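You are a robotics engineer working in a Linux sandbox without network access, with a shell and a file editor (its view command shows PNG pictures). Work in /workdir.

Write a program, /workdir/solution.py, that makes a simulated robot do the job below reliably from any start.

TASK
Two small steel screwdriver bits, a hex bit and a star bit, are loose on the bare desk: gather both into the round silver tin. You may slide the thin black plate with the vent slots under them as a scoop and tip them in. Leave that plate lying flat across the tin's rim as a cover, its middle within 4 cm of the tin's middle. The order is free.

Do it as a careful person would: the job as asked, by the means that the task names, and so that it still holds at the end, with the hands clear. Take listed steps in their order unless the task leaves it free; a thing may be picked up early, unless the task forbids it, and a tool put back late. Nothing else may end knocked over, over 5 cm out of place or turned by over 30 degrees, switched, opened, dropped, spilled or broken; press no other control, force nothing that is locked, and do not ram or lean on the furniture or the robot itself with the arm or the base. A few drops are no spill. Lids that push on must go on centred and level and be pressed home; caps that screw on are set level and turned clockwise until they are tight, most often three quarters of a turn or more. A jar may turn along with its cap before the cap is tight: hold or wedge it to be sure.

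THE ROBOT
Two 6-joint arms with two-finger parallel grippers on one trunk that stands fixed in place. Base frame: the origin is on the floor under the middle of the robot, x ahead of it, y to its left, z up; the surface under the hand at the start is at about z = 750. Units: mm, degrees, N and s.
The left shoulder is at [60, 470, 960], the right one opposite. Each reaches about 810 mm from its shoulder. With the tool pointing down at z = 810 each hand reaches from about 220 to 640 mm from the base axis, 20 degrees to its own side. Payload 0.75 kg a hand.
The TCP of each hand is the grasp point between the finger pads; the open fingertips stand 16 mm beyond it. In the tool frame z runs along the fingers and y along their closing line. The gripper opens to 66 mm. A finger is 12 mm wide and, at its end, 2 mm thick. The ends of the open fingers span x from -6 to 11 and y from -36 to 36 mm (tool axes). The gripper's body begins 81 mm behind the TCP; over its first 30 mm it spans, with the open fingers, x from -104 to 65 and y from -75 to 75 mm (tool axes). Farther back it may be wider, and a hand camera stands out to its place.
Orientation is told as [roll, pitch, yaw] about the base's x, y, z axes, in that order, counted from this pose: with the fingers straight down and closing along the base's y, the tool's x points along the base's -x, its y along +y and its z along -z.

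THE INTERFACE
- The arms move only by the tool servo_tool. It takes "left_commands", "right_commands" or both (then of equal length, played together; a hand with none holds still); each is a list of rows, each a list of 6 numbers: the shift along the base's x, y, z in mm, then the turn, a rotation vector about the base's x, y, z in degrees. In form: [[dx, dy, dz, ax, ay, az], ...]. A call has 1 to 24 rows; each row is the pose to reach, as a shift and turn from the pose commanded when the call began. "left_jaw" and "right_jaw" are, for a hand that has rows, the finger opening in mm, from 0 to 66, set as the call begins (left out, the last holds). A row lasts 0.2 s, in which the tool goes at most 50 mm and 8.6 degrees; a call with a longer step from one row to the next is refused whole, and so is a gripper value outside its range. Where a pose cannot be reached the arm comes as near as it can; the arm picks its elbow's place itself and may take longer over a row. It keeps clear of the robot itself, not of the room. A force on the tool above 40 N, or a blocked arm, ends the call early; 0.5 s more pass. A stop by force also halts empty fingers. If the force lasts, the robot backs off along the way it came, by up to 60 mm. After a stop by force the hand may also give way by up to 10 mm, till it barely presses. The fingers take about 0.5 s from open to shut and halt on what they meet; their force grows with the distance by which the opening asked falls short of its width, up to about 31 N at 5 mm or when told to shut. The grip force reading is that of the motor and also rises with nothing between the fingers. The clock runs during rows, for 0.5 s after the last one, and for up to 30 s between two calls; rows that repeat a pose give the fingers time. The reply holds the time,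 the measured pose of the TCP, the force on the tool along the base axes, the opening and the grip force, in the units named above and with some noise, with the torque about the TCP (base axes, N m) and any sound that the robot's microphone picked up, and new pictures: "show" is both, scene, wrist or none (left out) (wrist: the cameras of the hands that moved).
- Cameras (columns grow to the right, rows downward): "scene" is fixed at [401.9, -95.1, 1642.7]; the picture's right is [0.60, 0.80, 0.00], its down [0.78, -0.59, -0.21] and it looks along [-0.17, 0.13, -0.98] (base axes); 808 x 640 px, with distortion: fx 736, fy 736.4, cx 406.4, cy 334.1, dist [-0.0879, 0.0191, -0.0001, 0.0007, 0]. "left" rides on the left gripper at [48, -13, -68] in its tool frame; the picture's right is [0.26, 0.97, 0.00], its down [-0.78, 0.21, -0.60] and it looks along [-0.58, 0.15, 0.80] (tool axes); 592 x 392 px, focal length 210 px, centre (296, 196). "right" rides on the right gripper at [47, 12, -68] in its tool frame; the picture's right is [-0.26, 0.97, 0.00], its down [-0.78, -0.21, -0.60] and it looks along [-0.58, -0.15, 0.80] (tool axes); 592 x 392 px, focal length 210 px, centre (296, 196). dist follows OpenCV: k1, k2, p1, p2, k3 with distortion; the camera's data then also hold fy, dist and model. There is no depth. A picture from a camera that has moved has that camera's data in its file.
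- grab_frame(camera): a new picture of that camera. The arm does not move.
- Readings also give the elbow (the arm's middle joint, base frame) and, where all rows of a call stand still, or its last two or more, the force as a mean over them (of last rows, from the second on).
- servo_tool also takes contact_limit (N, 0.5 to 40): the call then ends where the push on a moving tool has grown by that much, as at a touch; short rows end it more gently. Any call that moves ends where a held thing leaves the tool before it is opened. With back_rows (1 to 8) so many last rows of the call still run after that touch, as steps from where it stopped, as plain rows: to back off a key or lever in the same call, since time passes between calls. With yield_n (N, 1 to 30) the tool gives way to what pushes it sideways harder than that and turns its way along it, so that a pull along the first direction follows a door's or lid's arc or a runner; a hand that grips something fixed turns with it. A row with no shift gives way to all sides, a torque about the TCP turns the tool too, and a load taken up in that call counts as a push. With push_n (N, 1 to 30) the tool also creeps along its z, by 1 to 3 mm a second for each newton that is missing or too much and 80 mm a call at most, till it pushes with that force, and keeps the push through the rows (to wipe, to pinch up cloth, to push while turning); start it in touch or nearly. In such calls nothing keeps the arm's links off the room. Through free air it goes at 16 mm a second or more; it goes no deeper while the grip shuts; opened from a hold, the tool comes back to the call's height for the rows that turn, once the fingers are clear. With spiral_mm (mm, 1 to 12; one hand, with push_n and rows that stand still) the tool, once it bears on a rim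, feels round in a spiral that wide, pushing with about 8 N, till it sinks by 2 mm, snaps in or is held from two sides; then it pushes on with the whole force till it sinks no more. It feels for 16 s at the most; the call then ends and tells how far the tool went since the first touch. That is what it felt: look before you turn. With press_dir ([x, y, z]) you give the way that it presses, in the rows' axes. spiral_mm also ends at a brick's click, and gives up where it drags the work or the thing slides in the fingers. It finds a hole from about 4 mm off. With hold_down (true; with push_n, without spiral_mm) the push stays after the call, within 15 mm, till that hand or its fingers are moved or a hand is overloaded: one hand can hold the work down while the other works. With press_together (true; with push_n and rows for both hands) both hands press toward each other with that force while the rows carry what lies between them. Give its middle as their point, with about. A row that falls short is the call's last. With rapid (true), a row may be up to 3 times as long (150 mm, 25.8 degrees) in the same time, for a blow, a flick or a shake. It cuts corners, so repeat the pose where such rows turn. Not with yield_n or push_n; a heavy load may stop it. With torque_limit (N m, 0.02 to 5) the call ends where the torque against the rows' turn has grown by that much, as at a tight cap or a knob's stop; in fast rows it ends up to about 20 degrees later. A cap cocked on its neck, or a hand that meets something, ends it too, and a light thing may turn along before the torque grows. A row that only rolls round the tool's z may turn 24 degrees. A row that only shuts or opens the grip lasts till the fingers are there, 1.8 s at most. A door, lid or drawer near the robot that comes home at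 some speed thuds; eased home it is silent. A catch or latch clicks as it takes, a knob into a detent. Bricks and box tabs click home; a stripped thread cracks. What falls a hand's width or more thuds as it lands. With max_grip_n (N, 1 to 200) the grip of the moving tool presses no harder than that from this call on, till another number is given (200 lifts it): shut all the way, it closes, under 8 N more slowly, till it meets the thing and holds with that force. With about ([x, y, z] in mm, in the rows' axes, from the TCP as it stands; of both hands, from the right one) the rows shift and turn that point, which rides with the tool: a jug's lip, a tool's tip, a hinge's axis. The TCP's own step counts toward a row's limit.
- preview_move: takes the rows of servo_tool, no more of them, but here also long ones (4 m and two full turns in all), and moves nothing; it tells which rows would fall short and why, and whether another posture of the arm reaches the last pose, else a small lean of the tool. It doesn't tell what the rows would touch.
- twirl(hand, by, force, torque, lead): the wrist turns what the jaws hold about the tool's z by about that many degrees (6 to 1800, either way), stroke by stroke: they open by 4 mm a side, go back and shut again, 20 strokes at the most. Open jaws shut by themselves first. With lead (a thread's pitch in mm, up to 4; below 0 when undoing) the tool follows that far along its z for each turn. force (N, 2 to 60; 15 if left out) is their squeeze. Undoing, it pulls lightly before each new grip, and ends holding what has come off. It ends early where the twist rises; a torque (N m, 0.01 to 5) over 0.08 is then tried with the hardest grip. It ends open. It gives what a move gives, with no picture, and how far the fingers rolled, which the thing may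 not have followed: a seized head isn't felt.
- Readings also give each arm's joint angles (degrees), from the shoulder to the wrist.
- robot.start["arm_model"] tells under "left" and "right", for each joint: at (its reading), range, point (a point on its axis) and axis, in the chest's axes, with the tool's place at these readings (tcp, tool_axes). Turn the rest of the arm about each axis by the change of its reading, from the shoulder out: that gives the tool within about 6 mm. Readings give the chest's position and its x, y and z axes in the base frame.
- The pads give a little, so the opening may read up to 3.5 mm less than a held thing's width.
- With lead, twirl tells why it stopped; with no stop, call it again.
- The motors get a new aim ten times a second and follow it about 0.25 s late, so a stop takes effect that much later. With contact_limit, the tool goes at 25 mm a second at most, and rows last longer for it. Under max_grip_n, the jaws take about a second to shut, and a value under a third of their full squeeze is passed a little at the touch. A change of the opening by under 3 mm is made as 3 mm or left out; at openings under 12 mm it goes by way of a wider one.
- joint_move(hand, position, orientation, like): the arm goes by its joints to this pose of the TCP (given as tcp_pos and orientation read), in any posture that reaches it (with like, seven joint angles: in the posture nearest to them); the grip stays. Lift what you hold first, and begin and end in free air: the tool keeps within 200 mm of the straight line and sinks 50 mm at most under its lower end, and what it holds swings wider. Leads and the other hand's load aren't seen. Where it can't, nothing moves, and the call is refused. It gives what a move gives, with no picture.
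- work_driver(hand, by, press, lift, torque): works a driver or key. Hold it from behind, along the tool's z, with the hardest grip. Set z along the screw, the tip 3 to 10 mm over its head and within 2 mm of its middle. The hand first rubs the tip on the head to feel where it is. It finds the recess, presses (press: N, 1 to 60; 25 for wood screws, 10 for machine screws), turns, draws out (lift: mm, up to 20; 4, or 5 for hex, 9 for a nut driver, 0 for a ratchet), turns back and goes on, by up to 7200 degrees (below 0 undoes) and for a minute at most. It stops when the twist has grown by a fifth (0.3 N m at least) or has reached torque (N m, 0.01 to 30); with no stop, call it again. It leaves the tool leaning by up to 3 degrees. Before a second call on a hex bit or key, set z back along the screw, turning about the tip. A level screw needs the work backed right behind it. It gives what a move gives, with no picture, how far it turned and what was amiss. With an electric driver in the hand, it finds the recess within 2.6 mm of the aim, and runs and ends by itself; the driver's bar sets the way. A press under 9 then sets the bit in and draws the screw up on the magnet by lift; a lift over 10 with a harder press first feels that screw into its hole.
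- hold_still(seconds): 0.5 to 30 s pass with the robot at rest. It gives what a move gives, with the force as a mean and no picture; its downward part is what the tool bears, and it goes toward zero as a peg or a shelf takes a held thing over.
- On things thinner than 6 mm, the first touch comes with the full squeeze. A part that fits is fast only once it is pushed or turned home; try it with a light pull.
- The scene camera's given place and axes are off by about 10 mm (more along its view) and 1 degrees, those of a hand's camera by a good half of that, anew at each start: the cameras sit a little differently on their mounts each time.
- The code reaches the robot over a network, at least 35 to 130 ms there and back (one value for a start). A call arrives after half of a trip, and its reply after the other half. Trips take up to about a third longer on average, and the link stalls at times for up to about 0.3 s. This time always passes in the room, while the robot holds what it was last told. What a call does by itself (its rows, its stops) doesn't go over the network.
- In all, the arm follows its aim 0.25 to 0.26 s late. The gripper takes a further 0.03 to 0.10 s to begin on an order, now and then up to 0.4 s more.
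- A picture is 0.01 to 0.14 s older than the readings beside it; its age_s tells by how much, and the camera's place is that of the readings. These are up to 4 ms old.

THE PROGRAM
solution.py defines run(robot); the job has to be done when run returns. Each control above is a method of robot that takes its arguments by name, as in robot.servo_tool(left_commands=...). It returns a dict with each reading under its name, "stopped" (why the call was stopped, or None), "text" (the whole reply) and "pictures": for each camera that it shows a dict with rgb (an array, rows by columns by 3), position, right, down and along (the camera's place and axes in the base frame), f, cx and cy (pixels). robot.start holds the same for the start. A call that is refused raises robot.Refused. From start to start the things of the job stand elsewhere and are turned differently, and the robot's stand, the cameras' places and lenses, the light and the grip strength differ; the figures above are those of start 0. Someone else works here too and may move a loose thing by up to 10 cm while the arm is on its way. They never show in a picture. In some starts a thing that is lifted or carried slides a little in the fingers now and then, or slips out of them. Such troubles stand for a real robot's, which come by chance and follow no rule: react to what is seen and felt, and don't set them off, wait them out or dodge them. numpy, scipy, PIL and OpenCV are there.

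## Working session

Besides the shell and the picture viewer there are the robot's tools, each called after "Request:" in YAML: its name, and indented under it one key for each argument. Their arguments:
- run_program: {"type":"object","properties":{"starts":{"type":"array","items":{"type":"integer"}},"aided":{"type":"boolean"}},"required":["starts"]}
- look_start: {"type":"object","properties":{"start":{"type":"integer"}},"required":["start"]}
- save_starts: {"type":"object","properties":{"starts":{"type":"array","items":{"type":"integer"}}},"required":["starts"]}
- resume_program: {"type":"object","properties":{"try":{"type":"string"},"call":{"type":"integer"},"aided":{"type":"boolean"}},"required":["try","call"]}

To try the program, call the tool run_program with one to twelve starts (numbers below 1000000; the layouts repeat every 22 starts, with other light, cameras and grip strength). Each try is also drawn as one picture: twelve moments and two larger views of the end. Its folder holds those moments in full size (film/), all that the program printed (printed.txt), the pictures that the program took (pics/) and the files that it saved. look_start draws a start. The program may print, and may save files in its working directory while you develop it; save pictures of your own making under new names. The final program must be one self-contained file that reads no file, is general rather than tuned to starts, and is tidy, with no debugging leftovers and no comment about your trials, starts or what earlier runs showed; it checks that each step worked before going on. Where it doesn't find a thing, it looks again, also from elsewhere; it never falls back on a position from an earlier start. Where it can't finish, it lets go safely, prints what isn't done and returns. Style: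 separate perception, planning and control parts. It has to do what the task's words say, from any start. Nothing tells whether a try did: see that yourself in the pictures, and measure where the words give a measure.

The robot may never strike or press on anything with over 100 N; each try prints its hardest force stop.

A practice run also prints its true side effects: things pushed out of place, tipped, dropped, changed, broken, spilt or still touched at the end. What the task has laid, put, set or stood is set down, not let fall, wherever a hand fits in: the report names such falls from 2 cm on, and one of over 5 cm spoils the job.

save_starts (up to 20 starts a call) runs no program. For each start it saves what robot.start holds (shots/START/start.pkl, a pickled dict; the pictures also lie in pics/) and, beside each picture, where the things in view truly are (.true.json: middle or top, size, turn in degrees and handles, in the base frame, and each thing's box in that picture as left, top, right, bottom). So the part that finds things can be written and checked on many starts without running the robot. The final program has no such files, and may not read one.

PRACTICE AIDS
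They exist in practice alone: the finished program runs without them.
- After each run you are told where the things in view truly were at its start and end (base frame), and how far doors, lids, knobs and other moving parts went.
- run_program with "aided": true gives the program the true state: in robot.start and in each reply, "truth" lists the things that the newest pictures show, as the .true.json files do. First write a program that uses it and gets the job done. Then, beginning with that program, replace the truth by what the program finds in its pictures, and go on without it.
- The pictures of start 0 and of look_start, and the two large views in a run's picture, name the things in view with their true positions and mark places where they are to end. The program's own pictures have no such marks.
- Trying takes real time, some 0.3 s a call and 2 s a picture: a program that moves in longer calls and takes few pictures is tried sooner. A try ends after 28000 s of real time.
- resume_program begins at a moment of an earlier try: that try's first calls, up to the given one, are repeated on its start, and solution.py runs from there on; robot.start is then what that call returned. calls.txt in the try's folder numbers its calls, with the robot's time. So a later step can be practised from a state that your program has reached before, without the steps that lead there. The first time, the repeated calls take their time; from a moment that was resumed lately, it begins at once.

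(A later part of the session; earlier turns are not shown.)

```bash
cd /workdir; cat > lst.py <<'E'
import json,pickle,glob
for s in range(40):
    T={}
    for c in ['scene','left','right']:
        for t in json.load(open(f'shots/{s}/pics/000_{c}.true.json'))['things']:
            T.setdefault(t['name'],dict(t,seen=''))['seen']+=c[0]
    st=pickle.load(open(f'shots/{s}/start.pkl','rb'))
    print(s,'L',st['left_tcp_pos'],'R',st['right_tcp_pos'],'cam',st['pictures']['scene']['position'], st['chest position'])
    for n in ['hex bit','star bit','screw tin','memory cover']:
        t=T.get(n)
        print('    ',n,t and (t['centre'],t['size'],t['yaw'],t['tilt'],t['foot_top_z'],t['seen']))
    print('     others',[ (n,T[n]['centre'][:2]) for n in T if n not in ['hex bit','star bit','screw tin','memory cover'] and 'button' not in n and 'cover' not in n and 'lid' not in n])
E
python3 lst.py
```

```text
0 L [382.1, 169.7, 990.5] R [320.1, -151.2, 1046.1] cam [ 401.9  -95.1 1642.7] [-0.1, 0.1, 960.0]
     hex bit ([446.0, -140.0, 752.0], [4.0, 4.0, 28.0], -90.0, 90, [750.0, 754.0], 'slr')
     star bit ([416.0, 50.0, 752.0], [4.0, 4.0, 28.0], -90.0, 90, [750.0, 754.0], 'slr')
     screw tin ([394.0, -24.0, 764.0], [86.0, 86.0, 27.0], 93.0, 0, [750.0, 777.0], 'slr')
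     memory cover ([350.0, 130.0, 751.0], [100.0, 54.0, 2.0], -90.0, 0, [750.0, 752.0], 'slr')
     others [('stickered netbook', [555.0, 219.0]), ('rubber pad', [381.0, 4.0]), ('dusting brush', [418.0, -231.0]), ('toothbrush', [442.0, -283.0])]
1 L [330.0, 127.8, 999.4] R [332.7, -120.7, 1044.6] cam [ 534.   168.9 1601.5] [-0.1, 0.1, 960.0]
     hex bit ([446.0, -140.0, 752.0], [4.0, 4.0, 28.0], -90.0, 90, [750.0, 754.0], 'slr')
     star bit ([416.0, 50.0, 752.0], [4.0, 4.0, 28.0], -90.0, 90, [750.0, 754.0], 'slr')
     screw tin ([391.0, -50.0, 764.0], [86.0, 86.0, 27.0], 45.0, 0, [750.0, 777.0], 'slr')
     memory cover ([350.0, 130.0, 751.0], [100.0, 54.0, 2.0], -90.0, 0, [750.0, 752.0], 'slr')
     others [('rubber pad', [403.0, -22.0]), ('dusting brush', [418.0, -231.0]), ('stickered netbook', [555.0, 219.0]), ('toothbrush', [442.0, -283.0]), ('long flat screwdriver', [484.0, -316.0])]
2 L [367.0, 200.9, 998.7] R [321.5, -147.8, 1043.7] cam [  46.5   -2.  1592.1] [0.0, -0.0, 959.9]
     hex bit ([496.0, -90.0, 752.0], [4.0, 4.0, 28.0], -90.0, 90, [750.0, 754.0], 'slr')
     star bit ([466.0, 100.0, 752.0], [4.0, 4.0, 28.0], -90.0, 90, [750.0, 754.0], 'slr')
     screw tin ([395.0, -37.0, 764.0], [86.0, 86.0, 27.0], -34.0, 0, [750.0, 777.0], 'slr')
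     memory cover ([400.0, 180.0, 751.0], [100.0, 54.0, 2.0], -90.0, 0, [750.0, 752.0], 'slr')
     others [('rubber pad', [425.0, -43.0]), ('dusting brush', [468.0, -181.0]), ('stickered netbook', [605.0, 269.0]), ('toothbrush', [492.0, -233.0]), ('plain netbook', [420.0, 502.0])]
3 L [331.7, 123.8, 997.6] R [317.2, -158.2, 1086.3] cam [  28.5   11.9 1620.9] [0.2, -0.0, 960.0]
     hex bit ([446.0, -140.0, 752.0], [4.0, 4.0, 28.0], -90.0, 90, [750.0, 754.0], 'slr')
     star bit ([416.0, 50.0, 752.0], [4.0, 4.0, 28.0], -90.0, 90, [750.0, 754.0], 'slr')
     screw tin ([338.0, -22.0, 764.0], [86.0, 86.0, 27.0], 91.0, 0, [750.0, 777.0], 'slr')
     memory cover ([350.0, 130.0, 751.0], [100.0, 54.0, 2.0], -90.0, 0, [750.0, 752.0], 'slr')
     others [('rubber pad', [326.0, 6.0]), ('stickered netbook', [555.0, 219.0]), ('dusting brush', [418.0, -231.0]), ('toothbrush', [442.0, -283.0]), ('plain netbook', [370.0, 452.0])]
4 L [345.5, 236.7, 1084.0] R [338.1, -105.2, 1034.7] cam [ 412.4   14.1 1638.2] [0.1, -0.0, 960.0]
     hex bit ([496.0, -40.0, 752.0], [4.0, 4.0, 28.0], -90.0, 90, [750.0, 754.0], 'slr')
     star bit ([466.0, 150.0, 752.0], [4.0, 4.0, 28.0], -90.0, 90, [750.0, 754.0], 'slr')
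     screw tin ([429.0, 39.0, 764.0], [86.0, 86.0, 27.0], 28.0, 0, [750.0, 777.0], 'slr')
     memory cover ([400.0, 230.0, 751.0], [100.0, 54.0, 2.0], -90.0, 0, [750.0, 752.0], 'slr')
     others [('dusting brush', [468.0, -131.0]), ('toothbrush', [492.0, -183.0]), ('rubber pad', [448.0, 62.0]), ('long flat screwdriver', [534.0, -216.0]), ('stickered netbook', [605.0, 319.0])]
5 L [396.2, 206.5, 985.0] R [379.5, -175.5, 1002.9] cam [ 177.5  144.2 1643.4] [0.1, -0.1, 960.0]
     hex bit ([446.0, -140.0, 752.0], [4.0, 4.0, 28.0], -90.0, 90, [750.0, 754.0], 'slr')
     star bit ([416.0, 50.0, 752.0], [4.0, 4.0, 28.0], -90.0, 90, [750.0, 754.0], 'slr')
     screw tin ([377.0, -37.0, 764.0], [86.0, 86.0, 27.0], -5.0, 0, [750.0, 777.0], 'slr')
     memory cover ([350.0, 130.0, 751.0], [100.0, 54.0, 2.0], -90.0, 0, [750.0, 752.0], 'slr')
     others [('dusting brush', [418.0, -231.0]), ('stickered netbook', [555.0, 219.0]), ('toothbrush', [442.0, -283.0]), ('rubber pad', [406.0, -28.0]), ('long flat screwdriver', [484.0, -316.0])]
6 L [368.1, 198.1, 1011.3] R [340.6, -95.7, 990.4] cam [  67.4  254.8 1600.2] [-0.0, -0.2, 960.0]
     hex bit ([446.0, -90.0, 752.0], [4.0, 4.0, 28.0], -90.0, 90, [750.0, 754.0], 'slr')
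     star bit ([416.0, 100.0, 752.0], [4.0, 4.0, 28.0], -90.0, 90, [750.0, 754.0], 'slr')
     screw tin ([364.0, -46.0, 764.0], [86.0, 86.0, 27.0], -133.0, 0, [750.0, 777.0], 'slr')
     memory cover ([350.0, 180.0, 751.0], [100.0, 54.0, 2.0], -90.0, 0, [750.0, 752.0], 'slr')
     others [('rubber pad', [353.0, -74.0]), ('dusting brush', [418.0, -181.0]), ('toothbrush', [442.0, -233.0]), ('stickered netbook', [555.0, 269.0]), ('long flat screwdriver', [484.0, -266.0])]
7 L [333.5, 118.9, 990.5] R [333.8, -118.1, 1016.8] cam [ 462.8  -23.6 1999. ] [0.0, 0.0, 960.1]
     hex bit ([446.0, -140.0, 752.0], [4.0, 4.0, 28.0], -90.0, 90, [750.0, 754.0], 'slr')
     star bit ([416.0, 50.0, 752.0], [4.0, 4.0, 28.0], -90.0, 90, [750.0, 754.0], 'slr')
     screw tin ([341.0, -27.0, 764.0], [86.0, 86.0, 27.0], -24.0, 0, [750.0, 777.0], 'slr')
     memory cover ([350.0, 130.0, 751.0], [100.0, 54.0, 2.0], -90.0, 0, [750.0, 752.0], 'slr')
     others [('rubber pad', [371.0, -28.0]), ('dusting brush', [418.0, -231.0]), ('stickered netbook', [555.0, 219.0]), ('toothbrush', [442.0, -283.0]), ('long flat screwdriver', [484.0, -316.0])]
8 L [322.6, 146.9, 1061.3] R [366.4, -201.3, 1030.2] cam [  39.5   77.3 1596.2] [-0.0, 0.0, 960.0]
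     hex bit ([446.0, -140.0, 752.0], [4.0, 4.0, 28.0], -90.0, 90, [750.0, 754.0], 'slr')
     star bit ([416.0, 50.0, 752.0], [4.0, 4.0, 28.0], -90.0, 90, [750.0, 754.0], 'slr')
     screw tin ([425.0, -61.0, 764.0], [86.0, 86.0, 27.0], 92.0, 0, [750.0, 777.0], 'slr')
     memory cover ([350.0, 130.0, 751.0], [100.0, 54.0, 2.0], -90.0, 0, [750.0, 752.0], 'slr')
     others [('dusting brush', [418.0, -231.0]), ('toothbrush', [442.0, -283.0]), ('long flat screwdriver', [484.0, -316.0]), ('rubber pad', [413.0, -33.0]), ('stickered netbook', [555.0, 219.0]), ('charging plug', [636.0, -210.0])]
9 L [363.3, 207.7, 995.3] R [338.1, -103.8, 1009.9] cam [ 138.1  123.3 1639.9] [0.0, 0.1, 960.1]
     hex bit ([446.0, -90.0, 752.0], [4.0, 4.0, 28.0], -90.0, 90, [750.0, 754.0], 'slr')
     star bit ([416.0, 100.0, 752.0], [4.0, 4.0, 28.0], -90.0, 90, [750.0, 754.0], 'slr')
     screw tin ([333.0, 81.0, 764.0], [86.0, 86.0, 27.0], -91.0, 0, [750.0, 777.0], 'slr')
     memory cover ([350.0, 180.0, 751.0], [100.0, 54.0, 2.0], -90.0, 0, [750.0, 752.0], 'slr')
     others [('dusting brush', [418.0, -181.0]), ('rubber pad', [344.0, 53.0]), ('stickered netbook', [555.0, 269.0]), ('toothbrush', [442.0, -233.0]), ('long flat screwdriver', [484.0, -266.0])]
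10 L [328.4, 131.9, 1032.3] R [393.6, -141.7, 963.0] cam [   8.3  -88.9 1602.1] [0.0, 0.1, 959.9]
     hex bit ([446.0, -140.0, 752.0], [4.0, 4.0, 28.0], -90.0, 90, [750.0, 754.0], 'slr')
     star bit ([416.0, 50.0, 752.0], [4.0, 4.0, 28.0], -90.0, 90, [750.0, 754.0], 'slr')
     screw tin ([385.0, -16.0, 764.0], [86.0, 86.0, 27.0], 94.0, 0, [750.0, 777.0], 'slr')
     memory cover ([350.0, 130.0, 751.0], [100.0, 54.0, 2.0], -90.0, 0, [750.0, 752.0], 'slr')
     others [('dusting brush', [418.0, -231.0]), ('toothbrush', [442.0, -283.0]), ('rubber pad', [372.0, 11.0]), ('long flat screwdriver', [484.0, -316.0]), ('charging plug', [636.0, -210.0]), ('stickered netbook', [555.0, 219.0])]
11 L [367.6, 199.5, 1029.9] R [276.7, -88.0, 1057.6] cam [ 412.4  -59.5 1651.1] [0.1, 0.2, 960.1]
     hex bit ([446.0, -140.0, 752.0], [4.0, 4.0, 28.0], -90.0, 90, [750.0, 754.0], 'slr')
     star bit ([416.0, 50.0, 752.0], [4.0, 4.0, 28.0], -90.0, 90, [750.0, 754.0], 'slr')
     screw tin ([407.0, -19.0, 764.0], [86.0, 86.0, 27.0], 92.0, 0, [750.0, 777.0], 'slr')
     memory cover ([350.0, 130.0, 751.0], [100.0, 54.0, 2.0], -90.0, 0, [750.0, 752.0], 'slr')
     others [('stickered netbook', [555.0, 219.0]), ('rubber pad', [395.0, 9.0]), ('plain netbook', [370.0, 452.0]), ('dusting brush', [418.0, -231.0]), ('toothbrush', [442.0, -283.0])]
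12 L [274.3, 95.5, 1060.1] R [321.7, -148.2, 1027.5] cam [ 460.5 -218.  1599.4] [0.2, 0.2, 960.0]
     hex bit ([446.0, -140.0, 752.0], [4.0, 4.0, 28.0], -90.0, 90, [750.0, 754.0], 'slr')
     star bit ([416.0, 50.0, 752.0], [4.0, 4.0, 28.0], -90.0, 90, [750.0, 754.0], 'slr')
     screw tin ([398.0, -23.0, 764.0], [86.0, 86.0, 27.0], -127.0, 0, [750.0, 777.0], 'slr')
     memory cover ([350.0, 130.0, 751.0], [100.0, 54.0, 2.0], -90.0, 0, [750.0, 752.0], 'slr')
     others [('dusting brush', [418.0, -231.0]), ('toothbrush', [442.0, -283.0]), ('long flat screwdriver', [484.0, -316.0]), ('stickered netbook', [555.0, 219.0]), ('charging plug', [636.0, -210.0])]
13 L [282.6, 65.9, 1065.4] R [306.2, -178.7, 1080.0] cam [ 382.9  123.9 1629.8] [-0.0, 0.0, 960.0]
     hex bit ([446.0, -140.0, 752.0], [4.0, 4.0, 28.0], -90.0, 90, [750.0, 754.0], 'slr')
     star bit ([416.0, 50.0, 752.0], [4.0, 4.0, 28.0], -90.0, 90, [750.0, 754.0], 'slr')
     screw tin ([338.0, -111.0, 764.0], [86.0, 86.0, 27.0], 6.0, 0, [750.0, 777.0], 'slr')
     memory cover ([350.0, 130.0, 751.0], [100.0, 54.0, 2.0], -90.0, 0, [750.0, 752.0], 'slr')
     others [('rubber pad', [365.0, -97.0]), ('dusting brush', [418.0, -231.0]), ('toothbrush', [442.0, -283.0]), ('long flat screwdriver', [484.0, -316.0]), ('stickered netbook', [555.0, 219.0])]
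14 L [366.6, 202.6, 1050.1] R [321.6, -148.6, 1015.9] cam [ 376.5 -137.7 1627.7] [0.1, -0.1, 960.0]
     hex bit ([496.0, -90.0, 752.0], [4.0, 4.0, 28.0], -90.0, 90, [750.0, 754.0], 'slr')
     star bit ([466.0, 100.0, 752.0], [4.0, 4.0, 28.0], -90.0, 90, [750.0, 754.0], 'slr')
     screw tin ([392.0, -41.0, 764.0], [86.0, 86.0, 27.0], -167.0, 0, [750.0, 777.0], 'slr')
     memory cover ([400.0, 180.0, 751.0], [100.0, 54.0, 2.0], -90.0, 0, [750.0, 752.0], 'slr')
     others [('rubber pad', [367.0, -58.0]), ('dusting brush', [468.0, -181.0]), ('toothbrush', [492.0, -233.0]), ('stickered netbook', [605.0, 269.0]), ('long flat screwdriver', [534.0, -266.0])]
15 L [274.4, 94.5, 1084.3] R [313.3, -164.9, 1065.5] cam [ 491.7  -26.2 1622. ] [-0.0, 0.2, 960.1]
     hex bit ([446.0, -140.0, 752.0], [4.0, 4.0, 28.0], -90.0, 90, [750.0, 754.0], 'slr')
     star bit ([416.0, 50.0, 752.0], [4.0, 4.0, 28.0], -90.0, 90, [750.0, 754.0], 'slr')
     screw tin ([433.0, -36.0, 764.0], [86.0, 86.0, 27.0], -11.0, 0, [750.0, 777.0], 'slr')
     memory cover ([350.0, 130.0, 751.0], [100.0, 54.0, 2.0], -90.0, 0, [750.0, 752.0], 'slr')
     others [('dusting brush', [418.0, -231.0]), ('toothbrush', [442.0, -283.0]), ('rubber pad', [463.0, -31.0]), ('long flat screwdriver', [484.0, -316.0]), ('stickered netbook', [555.0, 219.0])]
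16 L [268.6, 110.4, 1074.6] R [310.8, -170.0, 1080.9] cam [ 219.9 -118.6 1637.7] [-0.0, 0.1, 960.0]
     hex bit ([496.0, -140.0, 752.0], [4.0, 4.0, 28.0], -90.0, 90, [750.0, 754.0], 'slr')
     star bit ([466.0, 50.0, 752.0], [4.0, 4.0, 28.0], -90.0, 90, [750.0, 754.0], 'slr')
     screw tin ([445.0, -21.0, 764.0], [86.0, 86.0, 27.0], -110.0, 0, [750.0, 777.0], 'slr')
     memory cover ([400.0, 130.0, 751.0], [100.0, 54.0, 2.0], -90.0, 0, [750.0, 752.0], 'slr')
     others [('rubber pad', [446.0, -51.0]), ('dusting brush', [468.0, -231.0]), ('toothbrush', [492.0, -283.0]), ('long flat screwdriver', [534.0, -316.0])]
17 L [415.2, 242.9, 1004.1] R [281.1, -71.0, 1054.6] cam [ 110.9  143.  1620.8] [0.1, 0.1, 959.9]
     hex bit ([496.0, -90.0, 752.0], [4.0, 4.0, 28.0], -90.0, 90, [750.0, 754.0], 'slr')
     star bit ([466.0, 100.0, 752.0], [4.0, 4.0, 28.0], -90.0, 90, [750.0, 754.0], 'slr')
     screw tin ([420.0, 15.0, 764.0], [86.0, 86.0, 27.0], -140.0, 0, [750.0, 777.0], 'slr')
     memory cover ([400.0, 180.0, 751.0], [100.0, 54.0, 2.0], -90.0, 0, [750.0, 752.0], 'slr')
     others [('stickered netbook', [605.0, 269.0]), ('rubber pad', [405.0, -12.0]), ('plain netbook', [420.0, 502.0]), ('dusting brush', [468.0, -181.0])]
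18 L [332.6, 122.2, 1018.4] R [382.2, -169.2, 993.1] cam [ 384.9  -64.4 1651.3] [0.2, 0.1, 960.2]
     hex bit ([496.0, -140.0, 752.0], [4.0, 4.0, 28.0], -90.0, 90, [750.0, 754.0], 'slr')
     star bit ([466.0, 50.0, 752.0], [4.0, 4.0, 28.0], -90.0, 90, [750.0, 754.0], 'slr')
     screw tin ([396.0, -42.0, 764.0], [86.0, 86.0, 27.0], -12.0, 0, [750.0, 777.0], 'slr')
     memory cover ([400.0, 130.0, 751.0], [100.0, 54.0, 2.0], -90.0, 0, [750.0, 752.0], 'slr')
     others [('dusting brush', [468.0, -231.0]), ('rubber pad', [426.0, -37.0]), ('toothbrush', [492.0, -283.0]), ('long flat screwdriver', [534.0, -316.0]), ('stickered netbook', [605.0, 219.0]), ('charging plug', [686.0, -210.0])]
19 L [267.0, 115.0, 1080.6] R [309.7, -171.0, 1052.1] cam [ 501.9  -91.3 1977.1] [-0.1, 0.1, 960.1]
     hex bit ([446.0, -140.0, 752.0], [4.0, 4.0, 28.0], -90.0, 90, [750.0, 754.0], 'slr')
     star bit ([416.0, 50.0, 752.0], [4.0, 4.0, 28.0], -90.0, 90, [750.0, 754.0], 'slr')
     screw tin ([389.0, -24.0, 764.0], [86.0, 86.0, 27.0], 105.0, 0, [750.0, 777.0], 'slr')
     memory cover ([350.0, 130.0, 751.0], [100.0, 54.0, 2.0], -90.0, 0, [750.0, 752.0], 'slr')
     others [('dusting brush', [418.0, -231.0]), ('toothbrush', [442.0, -283.0]), ('long flat screwdriver', [484.0, -316.0]), ('stickered netbook', [555.0, 219.0]), ('charging plug', [636.0, -210.0])]
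20 L [337.2, 106.9, 1007.0] R [455.2, -307.7, 1002.9] cam [ 128.1  -50.2 1635.1] [0.1, 0.2, 960.0]
     hex bit ([446.0, -190.0, 752.0], [4.0, 4.0, 28.0], -90.0, 90, [750.0, 754.0], 'slr')
     star bit ([416.0, 0.0, 752.0], [4.0, 4.0, 28.0], -90.0, 90, [750.0, 754.0], 'slr')
     screw tin ([384.0, -70.0, 764.0], [86.0, 86.0, 27.0], -107.0, 0, [750.0, 777.0], 'slr')
     memory cover ([350.0, 80.0, 751.0], [100.0, 54.0, 2.0], -90.0, 0, [750.0, 752.0], 'slr')
     others [('toothbrush', [442.0, -333.0]), ('dusting brush', [418.0, -281.0]), ('long flat screwdriver', [484.0, -366.0]), ('charging plug', [636.0, -260.0]), ('stickered netbook', [555.0, 169.0]), ('rubber pad', [386.0, -100.0]), ('voltage dial', [773.0, -271.0])]
21 L [367.5, 200.7, 1045.3] R [276.4, -88.0, 1085.2] cam [ 191.3   65.5 1662.3] [-0.0, -0.1, 960.2]
     hex bit ([446.0, -140.0, 752.0], [4.0, 4.0, 28.0], -90.0, 90, [750.0, 754.0], 'slr')
     star bit ([416.0, 50.0, 752.0], [4.0, 4.0, 28.0], -90.0, 90, [750.0, 754.0], 'slr')
     screw tin ([400.0, -13.0, 764.0], [86.0, 86.0, 27.0], -111.0, 0, [750.0, 777.0], 'slr')
     memory cover ([350.0, 130.0, 751.0], [100.0, 54.0, 2.0], -90.0, 0, [750.0, 752.0], 'slr')
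     others [('stickered netbook', [555.0, 219.0]), ('rubber pad', [400.0, -43.0]), ('plain netbook', [370.0, 452.0]), ('dusting brush', [418.0, -231.0]), ('toothbrush', [442.0, -283.0]), ('tuning dial', [728.0, 392.0])]
22 L [277.1, 86.7, 1067.7] R [323.4, -144.3, 1051.6] cam [ 433.3  314.  1961. ] [0.1, 0.1, 959.8]
     hex bit ([446.0, -140.0, 752.0], [4.0, 4.0, 28.0], -90.0, 90, [750.0, 754.0], 'slr')
     star bit ([416.0, 50.0, 752.0], [4.0, 4.0, 28.0], -90.0, 90, [750.0, 754.0], 'slr')
     screw tin ([394.0, -24.0, 764.0], [86.0, 86.0, 27.0], 93.0, 0, [750.0, 777.0], 'slr')
     memory cover ([350.0, 130.0, 751.0], [100.0, 54.0, 2.0], -90.0, 0, [750.0, 752.0], 'slr')
     others [('dusting brush', [418.0, -231.0]), ('toothbrush', [442.0, -283.0]), ('long flat screwdriver', [484.0, -316.0]), ('stickered netbook', [555.0, 219.0]), ('charging plug', [636.0, -210.0])]
23 L [325.8, 138.5, 1021.1] R [325.0, -140.6, 1030.2] cam [ 423.2  -22.3 1647.6] [-0.1, -0.1, 960.1]
     hex bit ([446.0, -140.0, 752.0], [4.0, 4.0, 28.0], -90.0, 90, [750.0, 754.0], 'slr')
     star bit ([416.0, 50.0, 752.0], [4.0, 4.0, 28.0], -90.0, 90, [750.0, 754.0], 'slr')
     screw tin ([391.0, -50.0, 764.0], [86.0, 86.0, 27.0], 45.0, 0, [750.0, 777.0], 'slr')
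     memory cover ([350.0, 130.0, 751.0], [100.0, 54.0, 2.0], -90.0, 0, [750.0, 752.0], 'slr')
     others [('dusting brush', [418.0, -231.0]), ('rubber pad', [403.0, -22.0]), ('toothbrush', [442.0, -283.0]), ('stickered netbook', [555.0, 219.0]), ('long flat screwdriver', [484.0, -316.0])]
24 L [270.3, 106.4, 1069.8] R [335.2, -112.5, 991.4] cam [ 330.4  -70.5 1647.7] [-0.1, 0.1, 960.0]
     hex bit ([496.0, -90.0, 752.0], [4.0, 4.0, 28.0], -90.0, 90, [750.0, 754.0], 'slr')
     star bit ([466.0, 100.0, 752.0], [4.0, 4.0, 28.0], -90.0, 90, [750.0, 754.0], 'slr')
     screw tin ([395.0, -37.0, 764.0], [86.0, 86.0, 27.0], -34.0, 0, [750.0, 777.0], 'slr')
     memory cover ([400.0, 180.0, 751.0], [100.0, 54.0, 2.0], -90.0, 0, [750.0, 752.0], 'slr')
     others [('rubber pad', [425.0, -43.0]), ('dusting brush', [468.0, -181.0]), ('toothbrush', [492.0, -233.0]), ('long flat screwdriver', [534.0, -266.0]), ('charging plug', [686.0, -160.0]), ('spare netbook keyboard', [435.0, -480.0])]
25 L [322.4, 146.2, 1003.2] R [275.6, -89.8, 1058.2] cam [ 502.7   16.3 1630.7] [-0.1, 0.0, 960.1]
     hex bit ([446.0, -140.0, 752.0], [4.0, 4.0, 28.0], -90.0, 90, [750.0, 754.0], 'slr')
     star bit ([416.0, 50.0, 752.0], [4.0, 4.0, 28.0], -90.0, 90, [750.0, 754.0], 'slr')
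     screw tin ([338.0, -22.0, 764.0], [86.0, 86.0, 27.0], 91.0, 0, [750.0, 777.0], 'slr')
     memory cover ([350.0, 130.0, 751.0], [100.0, 54.0, 2.0], -90.0, 0, [750.0, 752.0], 'slr')
     others [('rubber pad', [326.0, 6.0]), ('stickered netbook', [555.0, 219.0]), ('dusting brush', [418.0, -231.0]), ('plain netbook', [370.0, 452.0])]
26 L [423.5, 248.6, 989.1] R [278.4, -79.9, 1077.6] cam [ 112.4   28.2 1612.3] [0.1, 0.1, 960.1]
     hex bit ([496.0, -40.0, 752.0], [4.0, 4.0, 28.0], -90.0, 90, [750.0, 754.0], 'slr')
     star bit ([466.0, 150.0, 752.0], [4.0, 4.0, 28.0], -90.0, 90, [750.0, 754.0], 'slr')
     screw tin ([429.0, 39.0, 764.0], [86.0, 86.0, 27.0], 29.0, 0, [750.0, 777.0], 'slr')
     memory cover ([400.0, 230.0, 751.0], [100.0, 54.0, 2.0], -90.0, 0, [750.0, 752.0], 'slr')
     others [('stickered netbook', [605.0, 319.0]), ('rubber pad', [448.0, 62.0]), ('plain netbook', [420.0, 552.0]), ('dusting brush', [468.0, -131.0]), ('toothbrush', [492.0, -183.0])]
27 L [322.8, 145.8, 1055.7] R [266.7, -112.6, 1066.6] cam [ 105.6  123.2 1634.7] [-0.1, 0.0, 960.1]
     hex bit ([446.0, -140.0, 752.0], [4.0, 4.0, 28.0], -90.0, 90, [750.0, 754.0], 'slr')
     star bit ([416.0, 50.0, 752.0], [4.0, 4.0, 28.0], -90.0, 90, [750.0, 754.0], 'slr')
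     screw tin ([377.0, -37.0, 764.0], [86.0, 86.0, 27.0], -4.0, 0, [750.0, 777.0], 'slr')
     memory cover ([350.0, 130.0, 751.0], [100.0, 54.0, 2.0], -90.0, 0, [750.0, 752.0], 'slr')
     others [('rubber pad', [406.0, -28.0]), ('stickered netbook', [555.0, 219.0]), ('dusting brush', [418.0, -231.0]), ('toothbrush', [442.0, -283.0]), ('plain netbook', [370.0, 452.0]), ('long flat screwdriver', [484.0, -316.0])]
28 L [371.2, 192.5, 986.3] R [337.0, -109.4, 1042.4] cam [ 216.9  119.3 1654.2] [-0.1, 0.0, 960.1]
     hex bit ([446.0, -90.0, 752.0], [4.0, 4.0, 28.0], -90.0, 90, [750.0, 754.0], 'slr')
     star bit ([416.0, 100.0, 752.0], [4.0, 4.0, 28.0], -90.0, 90, [750.0, 754.0], 'slr')
     screw tin ([364.0, -46.0, 764.0], [86.0, 86.0, 27.0], -133.0, 0, [750.0, 777.0], 'slr')
     memory cover ([350.0, 180.0, 751.0], [100.0, 54.0, 2.0], -90.0, 0, [750.0, 752.0], 'slr')
     others [('rubber pad', [353.0, -74.0]), ('stickered netbook', [555.0, 269.0]), ('dusting brush', [418.0, -181.0]), ('toothbrush', [442.0, -233.0]), ('long flat screwdriver', [484.0, -266.0])]
29 L [337.7, 107.4, 1048.8] R [329.6, -129.6, 1051.6] cam [  66.6  149.7 1623.6] [-0.1, -0.0, 959.9]
     hex bit ([446.0, -140.0, 752.0], [4.0, 4.0, 28.0], -90.0, 90, [750.0, 754.0], 'slr')
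     star bit ([416.0, 50.0, 752.0], [4.0, 4.0, 28.0], -90.0, 90, [750.0, 754.0], 'slr')
     screw tin ([341.0, -27.0, 764.0], [86.0, 86.0, 27.0], -24.0, 0, [750.0, 777.0], 'slr')
     memory cover ([350.0, 130.0, 751.0], [100.0, 54.0, 2.0], -90.0, 0, [750.0, 752.0], 'slr')
     others [('rubber pad', [371.0, -28.0]), ('dusting brush', [418.0, -231.0]), ('toothbrush', [442.0, -283.0]), ('stickered netbook', [555.0, 219.0]), ('long flat screwdriver', [484.0, -316.0])]
30 L [331.3, 124.6, 1018.5] R [329.7, -129.0, 1054.8] cam [ 507.9   13.4 1625.6] [-0.0, 0.2, 960.0]
     hex bit ([446.0, -140.0, 752.0], [4.0, 4.0, 28.0], -90.0, 90, [750.0, 754.0], 'slr')
     star bit ([416.0, 50.0, 752.0], [4.0, 4.0, 28.0], -90.0, 90, [750.0, 754.0], 'slr')
     screw tin ([425.0, -61.0, 764.0], [86.0, 86.0, 27.0], 92.0, 0, [750.0, 777.0], 'slr')
     memory cover ([350.0, 130.0, 751.0], [100.0, 54.0, 2.0], -90.0, 0, [750.0, 752.0], 'slr')
     others [('rubber pad', [413.0, -33.0]), ('dusting brush', [418.0, -231.0]), ('stickered netbook', [555.0, 219.0]), ('toothbrush', [442.0, -283.0]), ('long flat screwdriver', [484.0, -316.0])]
31 L [454.4, 331.2, 1025.3] R [348.5, -58.6, 962.1] cam [ 510.9  160.7 1643.2] [0.1, -0.1, 960.0]
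     hex bit ([446.0, -90.0, 752.0], [4.0, 4.0, 28.0], -90.0, 90, [750.0, 754.0], 'slr')
     star bit ([416.0, 100.0, 752.0], [4.0, 4.0, 28.0], -90.0, 90, [750.0, 754.0], 'slr')
     screw tin ([333.0, 81.0, 764.0], [86.0, 86.0, 27.0], -91.0, 0, [750.0, 777.0], 'slr')
     memory cover ([350.0, 180.0, 751.0], [100.0, 54.0, 2.0], -90.0, 0, [750.0, 752.0], 'slr')
     others [('rubber pad', [344.0, 53.0]), ('dusting brush', [418.0, -181.0]), ('toothbrush', [442.0, -233.0]), ('stickered netbook', [555.0, 269.0]), ('long flat screwdriver', [484.0, -266.0]), ('plain netbook', [370.0, 502.0])]
32 L [314.1, 163.6, 1047.3] R [274.9, -92.4, 1072.5] cam [ 201.5   37.1 1658.9] [-0.0, -0.1, 960.0]
     hex bit ([446.0, -140.0, 752.0], [4.0, 4.0, 28.0], -90.0, 90, [750.0, 754.0], 'slr')
     star bit ([416.0, 50.0, 752.0], [4.0, 4.0, 28.0], -90.0, 90, [750.0, 754.0], 'slr')
     screw tin ([385.0, -16.0, 764.0], [86.0, 86.0, 27.0], 94.0, 0, [750.0, 777.0], 'slr')
     memory cover ([350.0, 130.0, 751.0], [100.0, 54.0, 2.0], -90.0, 0, [750.0, 752.0], 'slr')
     others [('rubber pad', [372.0, 11.0]), ('stickered netbook', [555.0, 219.0]), ('dusting brush', [418.0, -231.0]), ('plain netbook', [370.0, 452.0])]
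33 L [325.9, 137.0, 1003.9] R [336.8, -109.5, 1015.8] cam [ 513.7   41.5 1624.8] [-0.1, -0.3, 959.9]
     hex bit ([446.0, -140.0, 752.0], [4.0, 4.0, 28.0], -90.0, 90, [750.0, 754.0], 'slr')
     star bit ([416.0, 50.0, 752.0], [4.0, 4.0, 28.0], -90.0, 90, [750.0, 754.0], 'slr')
     screw tin ([407.0, -19.0, 764.0], [86.0, 86.0, 27.0], 92.0, 0, [750.0, 777.0], 'slr')
     memory cover ([350.0, 130.0, 751.0], [100.0, 54.0, 2.0], -90.0, 0, [750.0, 752.0], 'slr')
     others [('rubber pad', [395.0, 9.0]), ('dusting brush', [418.0, -231.0]), ('toothbrush', [442.0, -283.0]), ('stickered netbook', [555.0, 219.0]), ('long flat screwdriver', [484.0, -316.0])]
34 L [336.9, 109.9, 1027.3] R [315.1, -161.9, 1064.8] cam [ 460.1  -78.5 1630. ] [0.1, -0.1, 960.0]
     hex bit ([446.0, -140.0, 752.0], [4.0, 4.0, 28.0], -90.0, 90, [750.0, 754.0], 'slr')
     star bit ([416.0, 50.0, 752.0], [4.0, 4.0, 28.0], -90.0, 90, [750.0, 754.0], 'slr')
     screw tin ([398.0, -23.0, 764.0], [86.0, 86.0, 27.0], -127.0, 0, [750.0, 777.0], 'slr')
     memory cover ([350.0, 130.0, 751.0], [100.0, 54.0, 2.0], -90.0, 0, [750.0, 752.0], 'slr')
     others [('rubber pad', [390.0, -52.0]), ('dusting brush', [418.0, -231.0]), ('stickered netbook', [555.0, 219.0]), ('toothbrush', [442.0, -283.0]), ('long flat screwdriver', [484.0, -316.0])]
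35 L [340.9, 94.9, 1009.2] R [388.2, -247.0, 987.9] cam [   6.1  -73.3 1591.9] [-0.2, -0.1, 959.9]
     hex bit ([446.0, -140.0, 752.0], [4.0, 4.0, 28.0], -90.0, 90, [750.0, 754.0], 'slr')
     star bit ([416.0, 50.0, 752.0], [4.0, 4.0, 28.0], -90.0, 90, [750.0, 754.0], 'slr')
     screw tin ([338.0, -111.0, 764.0], [86.0, 86.0, 27.0], 6.0, 0, [750.0, 777.0], 'slr')
     memory cover ([350.0, 130.0, 751.0], [100.0, 54.0, 2.0], -90.0, 0, [750.0, 752.0], 'slr')
     others [('dusting brush', [418.0, -231.0]), ('toothbrush', [442.0, -283.0]), ('long flat screwdriver', [484.0, -316.0]), ('rubber pad', [365.0, -97.0]), ('stickered netbook', [555.0, 219.0]), ('charging plug', [636.0, -210.0]), ('spare netbook keyboard', [385.0, -530.0])]
36 L [322.4, 147.0, 1003.5] R [271.3, -103.6, 1062.9] cam [ 454.3  -48.3 1642.1] [0.0, -0.3, 960.0]
     hex bit ([496.0, -90.0, 752.0], [4.0, 4.0, 28.0], -90.0, 90, [750.0, 754.0], 'slr')
     star bit ([466.0, 100.0, 752.0], [4.0, 4.0, 28.0], -90.0, 90, [750.0, 754.0], 'slr')
     screw tin ([392.0, -41.0, 764.0], [86.0, 86.0, 27.0], -167.0, 0, [750.0, 777.0], 'slr')
     memory cover ([400.0, 180.0, 751.0], [100.0, 54.0, 2.0], -90.0, 0, [750.0, 752.0], 'slr')
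     others [('rubber pad', [367.0, -58.0]), ('stickered netbook', [605.0, 269.0]), ('dusting brush', [468.0, -181.0]), ('toothbrush', [492.0, -233.0])]
37 L [373.2, 188.4, 1017.5] R [434.2, -246.5, 985.0] cam [ 148.6  -23.6 1624.2] [0.1, -0.0, 960.0]
     hex bit ([446.0, -140.0, 752.0], [4.0, 4.0, 28.0], -90.0, 90, [750.0, 754.0], 'slr')
     star bit ([416.0, 50.0, 752.0], [4.0, 4.0, 28.0], -90.0, 90, [750.0, 754.0], 'slr')
     screw tin ([433.0, -36.0, 764.0], [86.0, 86.0, 27.0], -11.0, 0, [750.0, 777.0], 'slr')
     memory cover ([350.0, 130.0, 751.0], [100.0, 54.0, 2.0], -90.0, 0, [750.0, 752.0], 'slr')
     others [('dusting brush', [418.0, -231.0]), ('toothbrush', [442.0, -283.0]), ('long flat screwdriver', [484.0, -316.0]), ('stickered netbook', [555.0, 219.0]), ('charging plug', [636.0, -210.0]), ('rubber pad', [463.0, -30.0])]
38 L [277.1, 87.4, 1079.9] R [312.1, -167.7, 1051.1] cam [ 261.4  -30.4 1653.6] [-0.0, -0.1, 960.0]
     hex bit ([496.0, -140.0, 752.0], [4.0, 4.0, 28.0], -90.0, 90, [750.0, 754.0], 'slr')
     star bit ([466.0, 50.0, 752.0], [4.0, 4.0, 28.0], -90.0, 90, [750.0, 754.0], 'slr')
     screw tin ([445.0, -21.0, 764.0], [86.0, 86.0, 27.0], -110.0, 0, [750.0, 777.0], 'slr')
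     memory cover ([400.0, 130.0, 751.0], [100.0, 54.0, 2.0], -90.0, 0, [750.0, 752.0], 'slr')
     others [('rubber pad', [446.0, -51.0]), ('dusting brush', [468.0, -231.0]), ('toothbrush', [492.0, -283.0]), ('long flat screwdriver', [534.0, -316.0])]
39 L [377.7, 179.3, 988.5] R [338.7, -102.3, 1036.0] cam [ 617.3 -117.  1953.1] [-0.1, -0.1, 960.1]
     hex bit ([496.0, -90.0, 752.0], [4.0, 4.0, 28.0], -90.0, 90, [750.0, 754.0], 'slr')
     star bit ([466.0, 100.0, 752.0], [4.0, 4.0, 28.0], -90.0, 90, [750.0, 754.0], 'slr')
     screw tin ([420.0, 15.0, 764.0], [86.0, 86.0, 27.0], -140.0, 0, [750.0, 777.0], 'slr')
     memory cover ([400.0, 180.0, 751.0], [100.0, 54.0, 2.0], -90.0, 0, [750.0, 752.0], 'slr')
     others [('rubber pad', [405.0, -12.0]), ('dusting brush', [468.0, -181.0]), ('stickered netbook', [605.0, 269.0]), ('toothbrush', [492.0, -233.0])]
```

```bash
cd /workdir; cat > mont.py <<'E'
import cv2,sys,numpy as np
cam=sys.argv[1]; a,b=int(sys.argv[2]),int(sys.argv[3]); cols=int(sys.argv[4])
ims=[]
for s in range(a,b):
    im=cv2.imread(f'shots/{s}/pics/000_{cam}.png')
    if cam=='scene': im=cv2.resize(im,(606,480),interpolation=cv2.INTER_AREA)
    cv2.putText(im,str(s),(5,25),0,0.9,(0,255,255),2); ims.append(im)
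while len(ims)%cols: ims.append(ims[0]*0)
cv2.imwrite('/tmp/m.png' if len(sys.argv)<6 else sys.argv[5],np.vstack([np.hstack(ims[i:i+cols]) for i in range(0,len(ims),cols)]))
E
python3 mont.py scene 0 12 3 /tmp/m1.png; python3 mont.py scene 12 24 3 /tmp/m2.png
```

```text
(no output)
```

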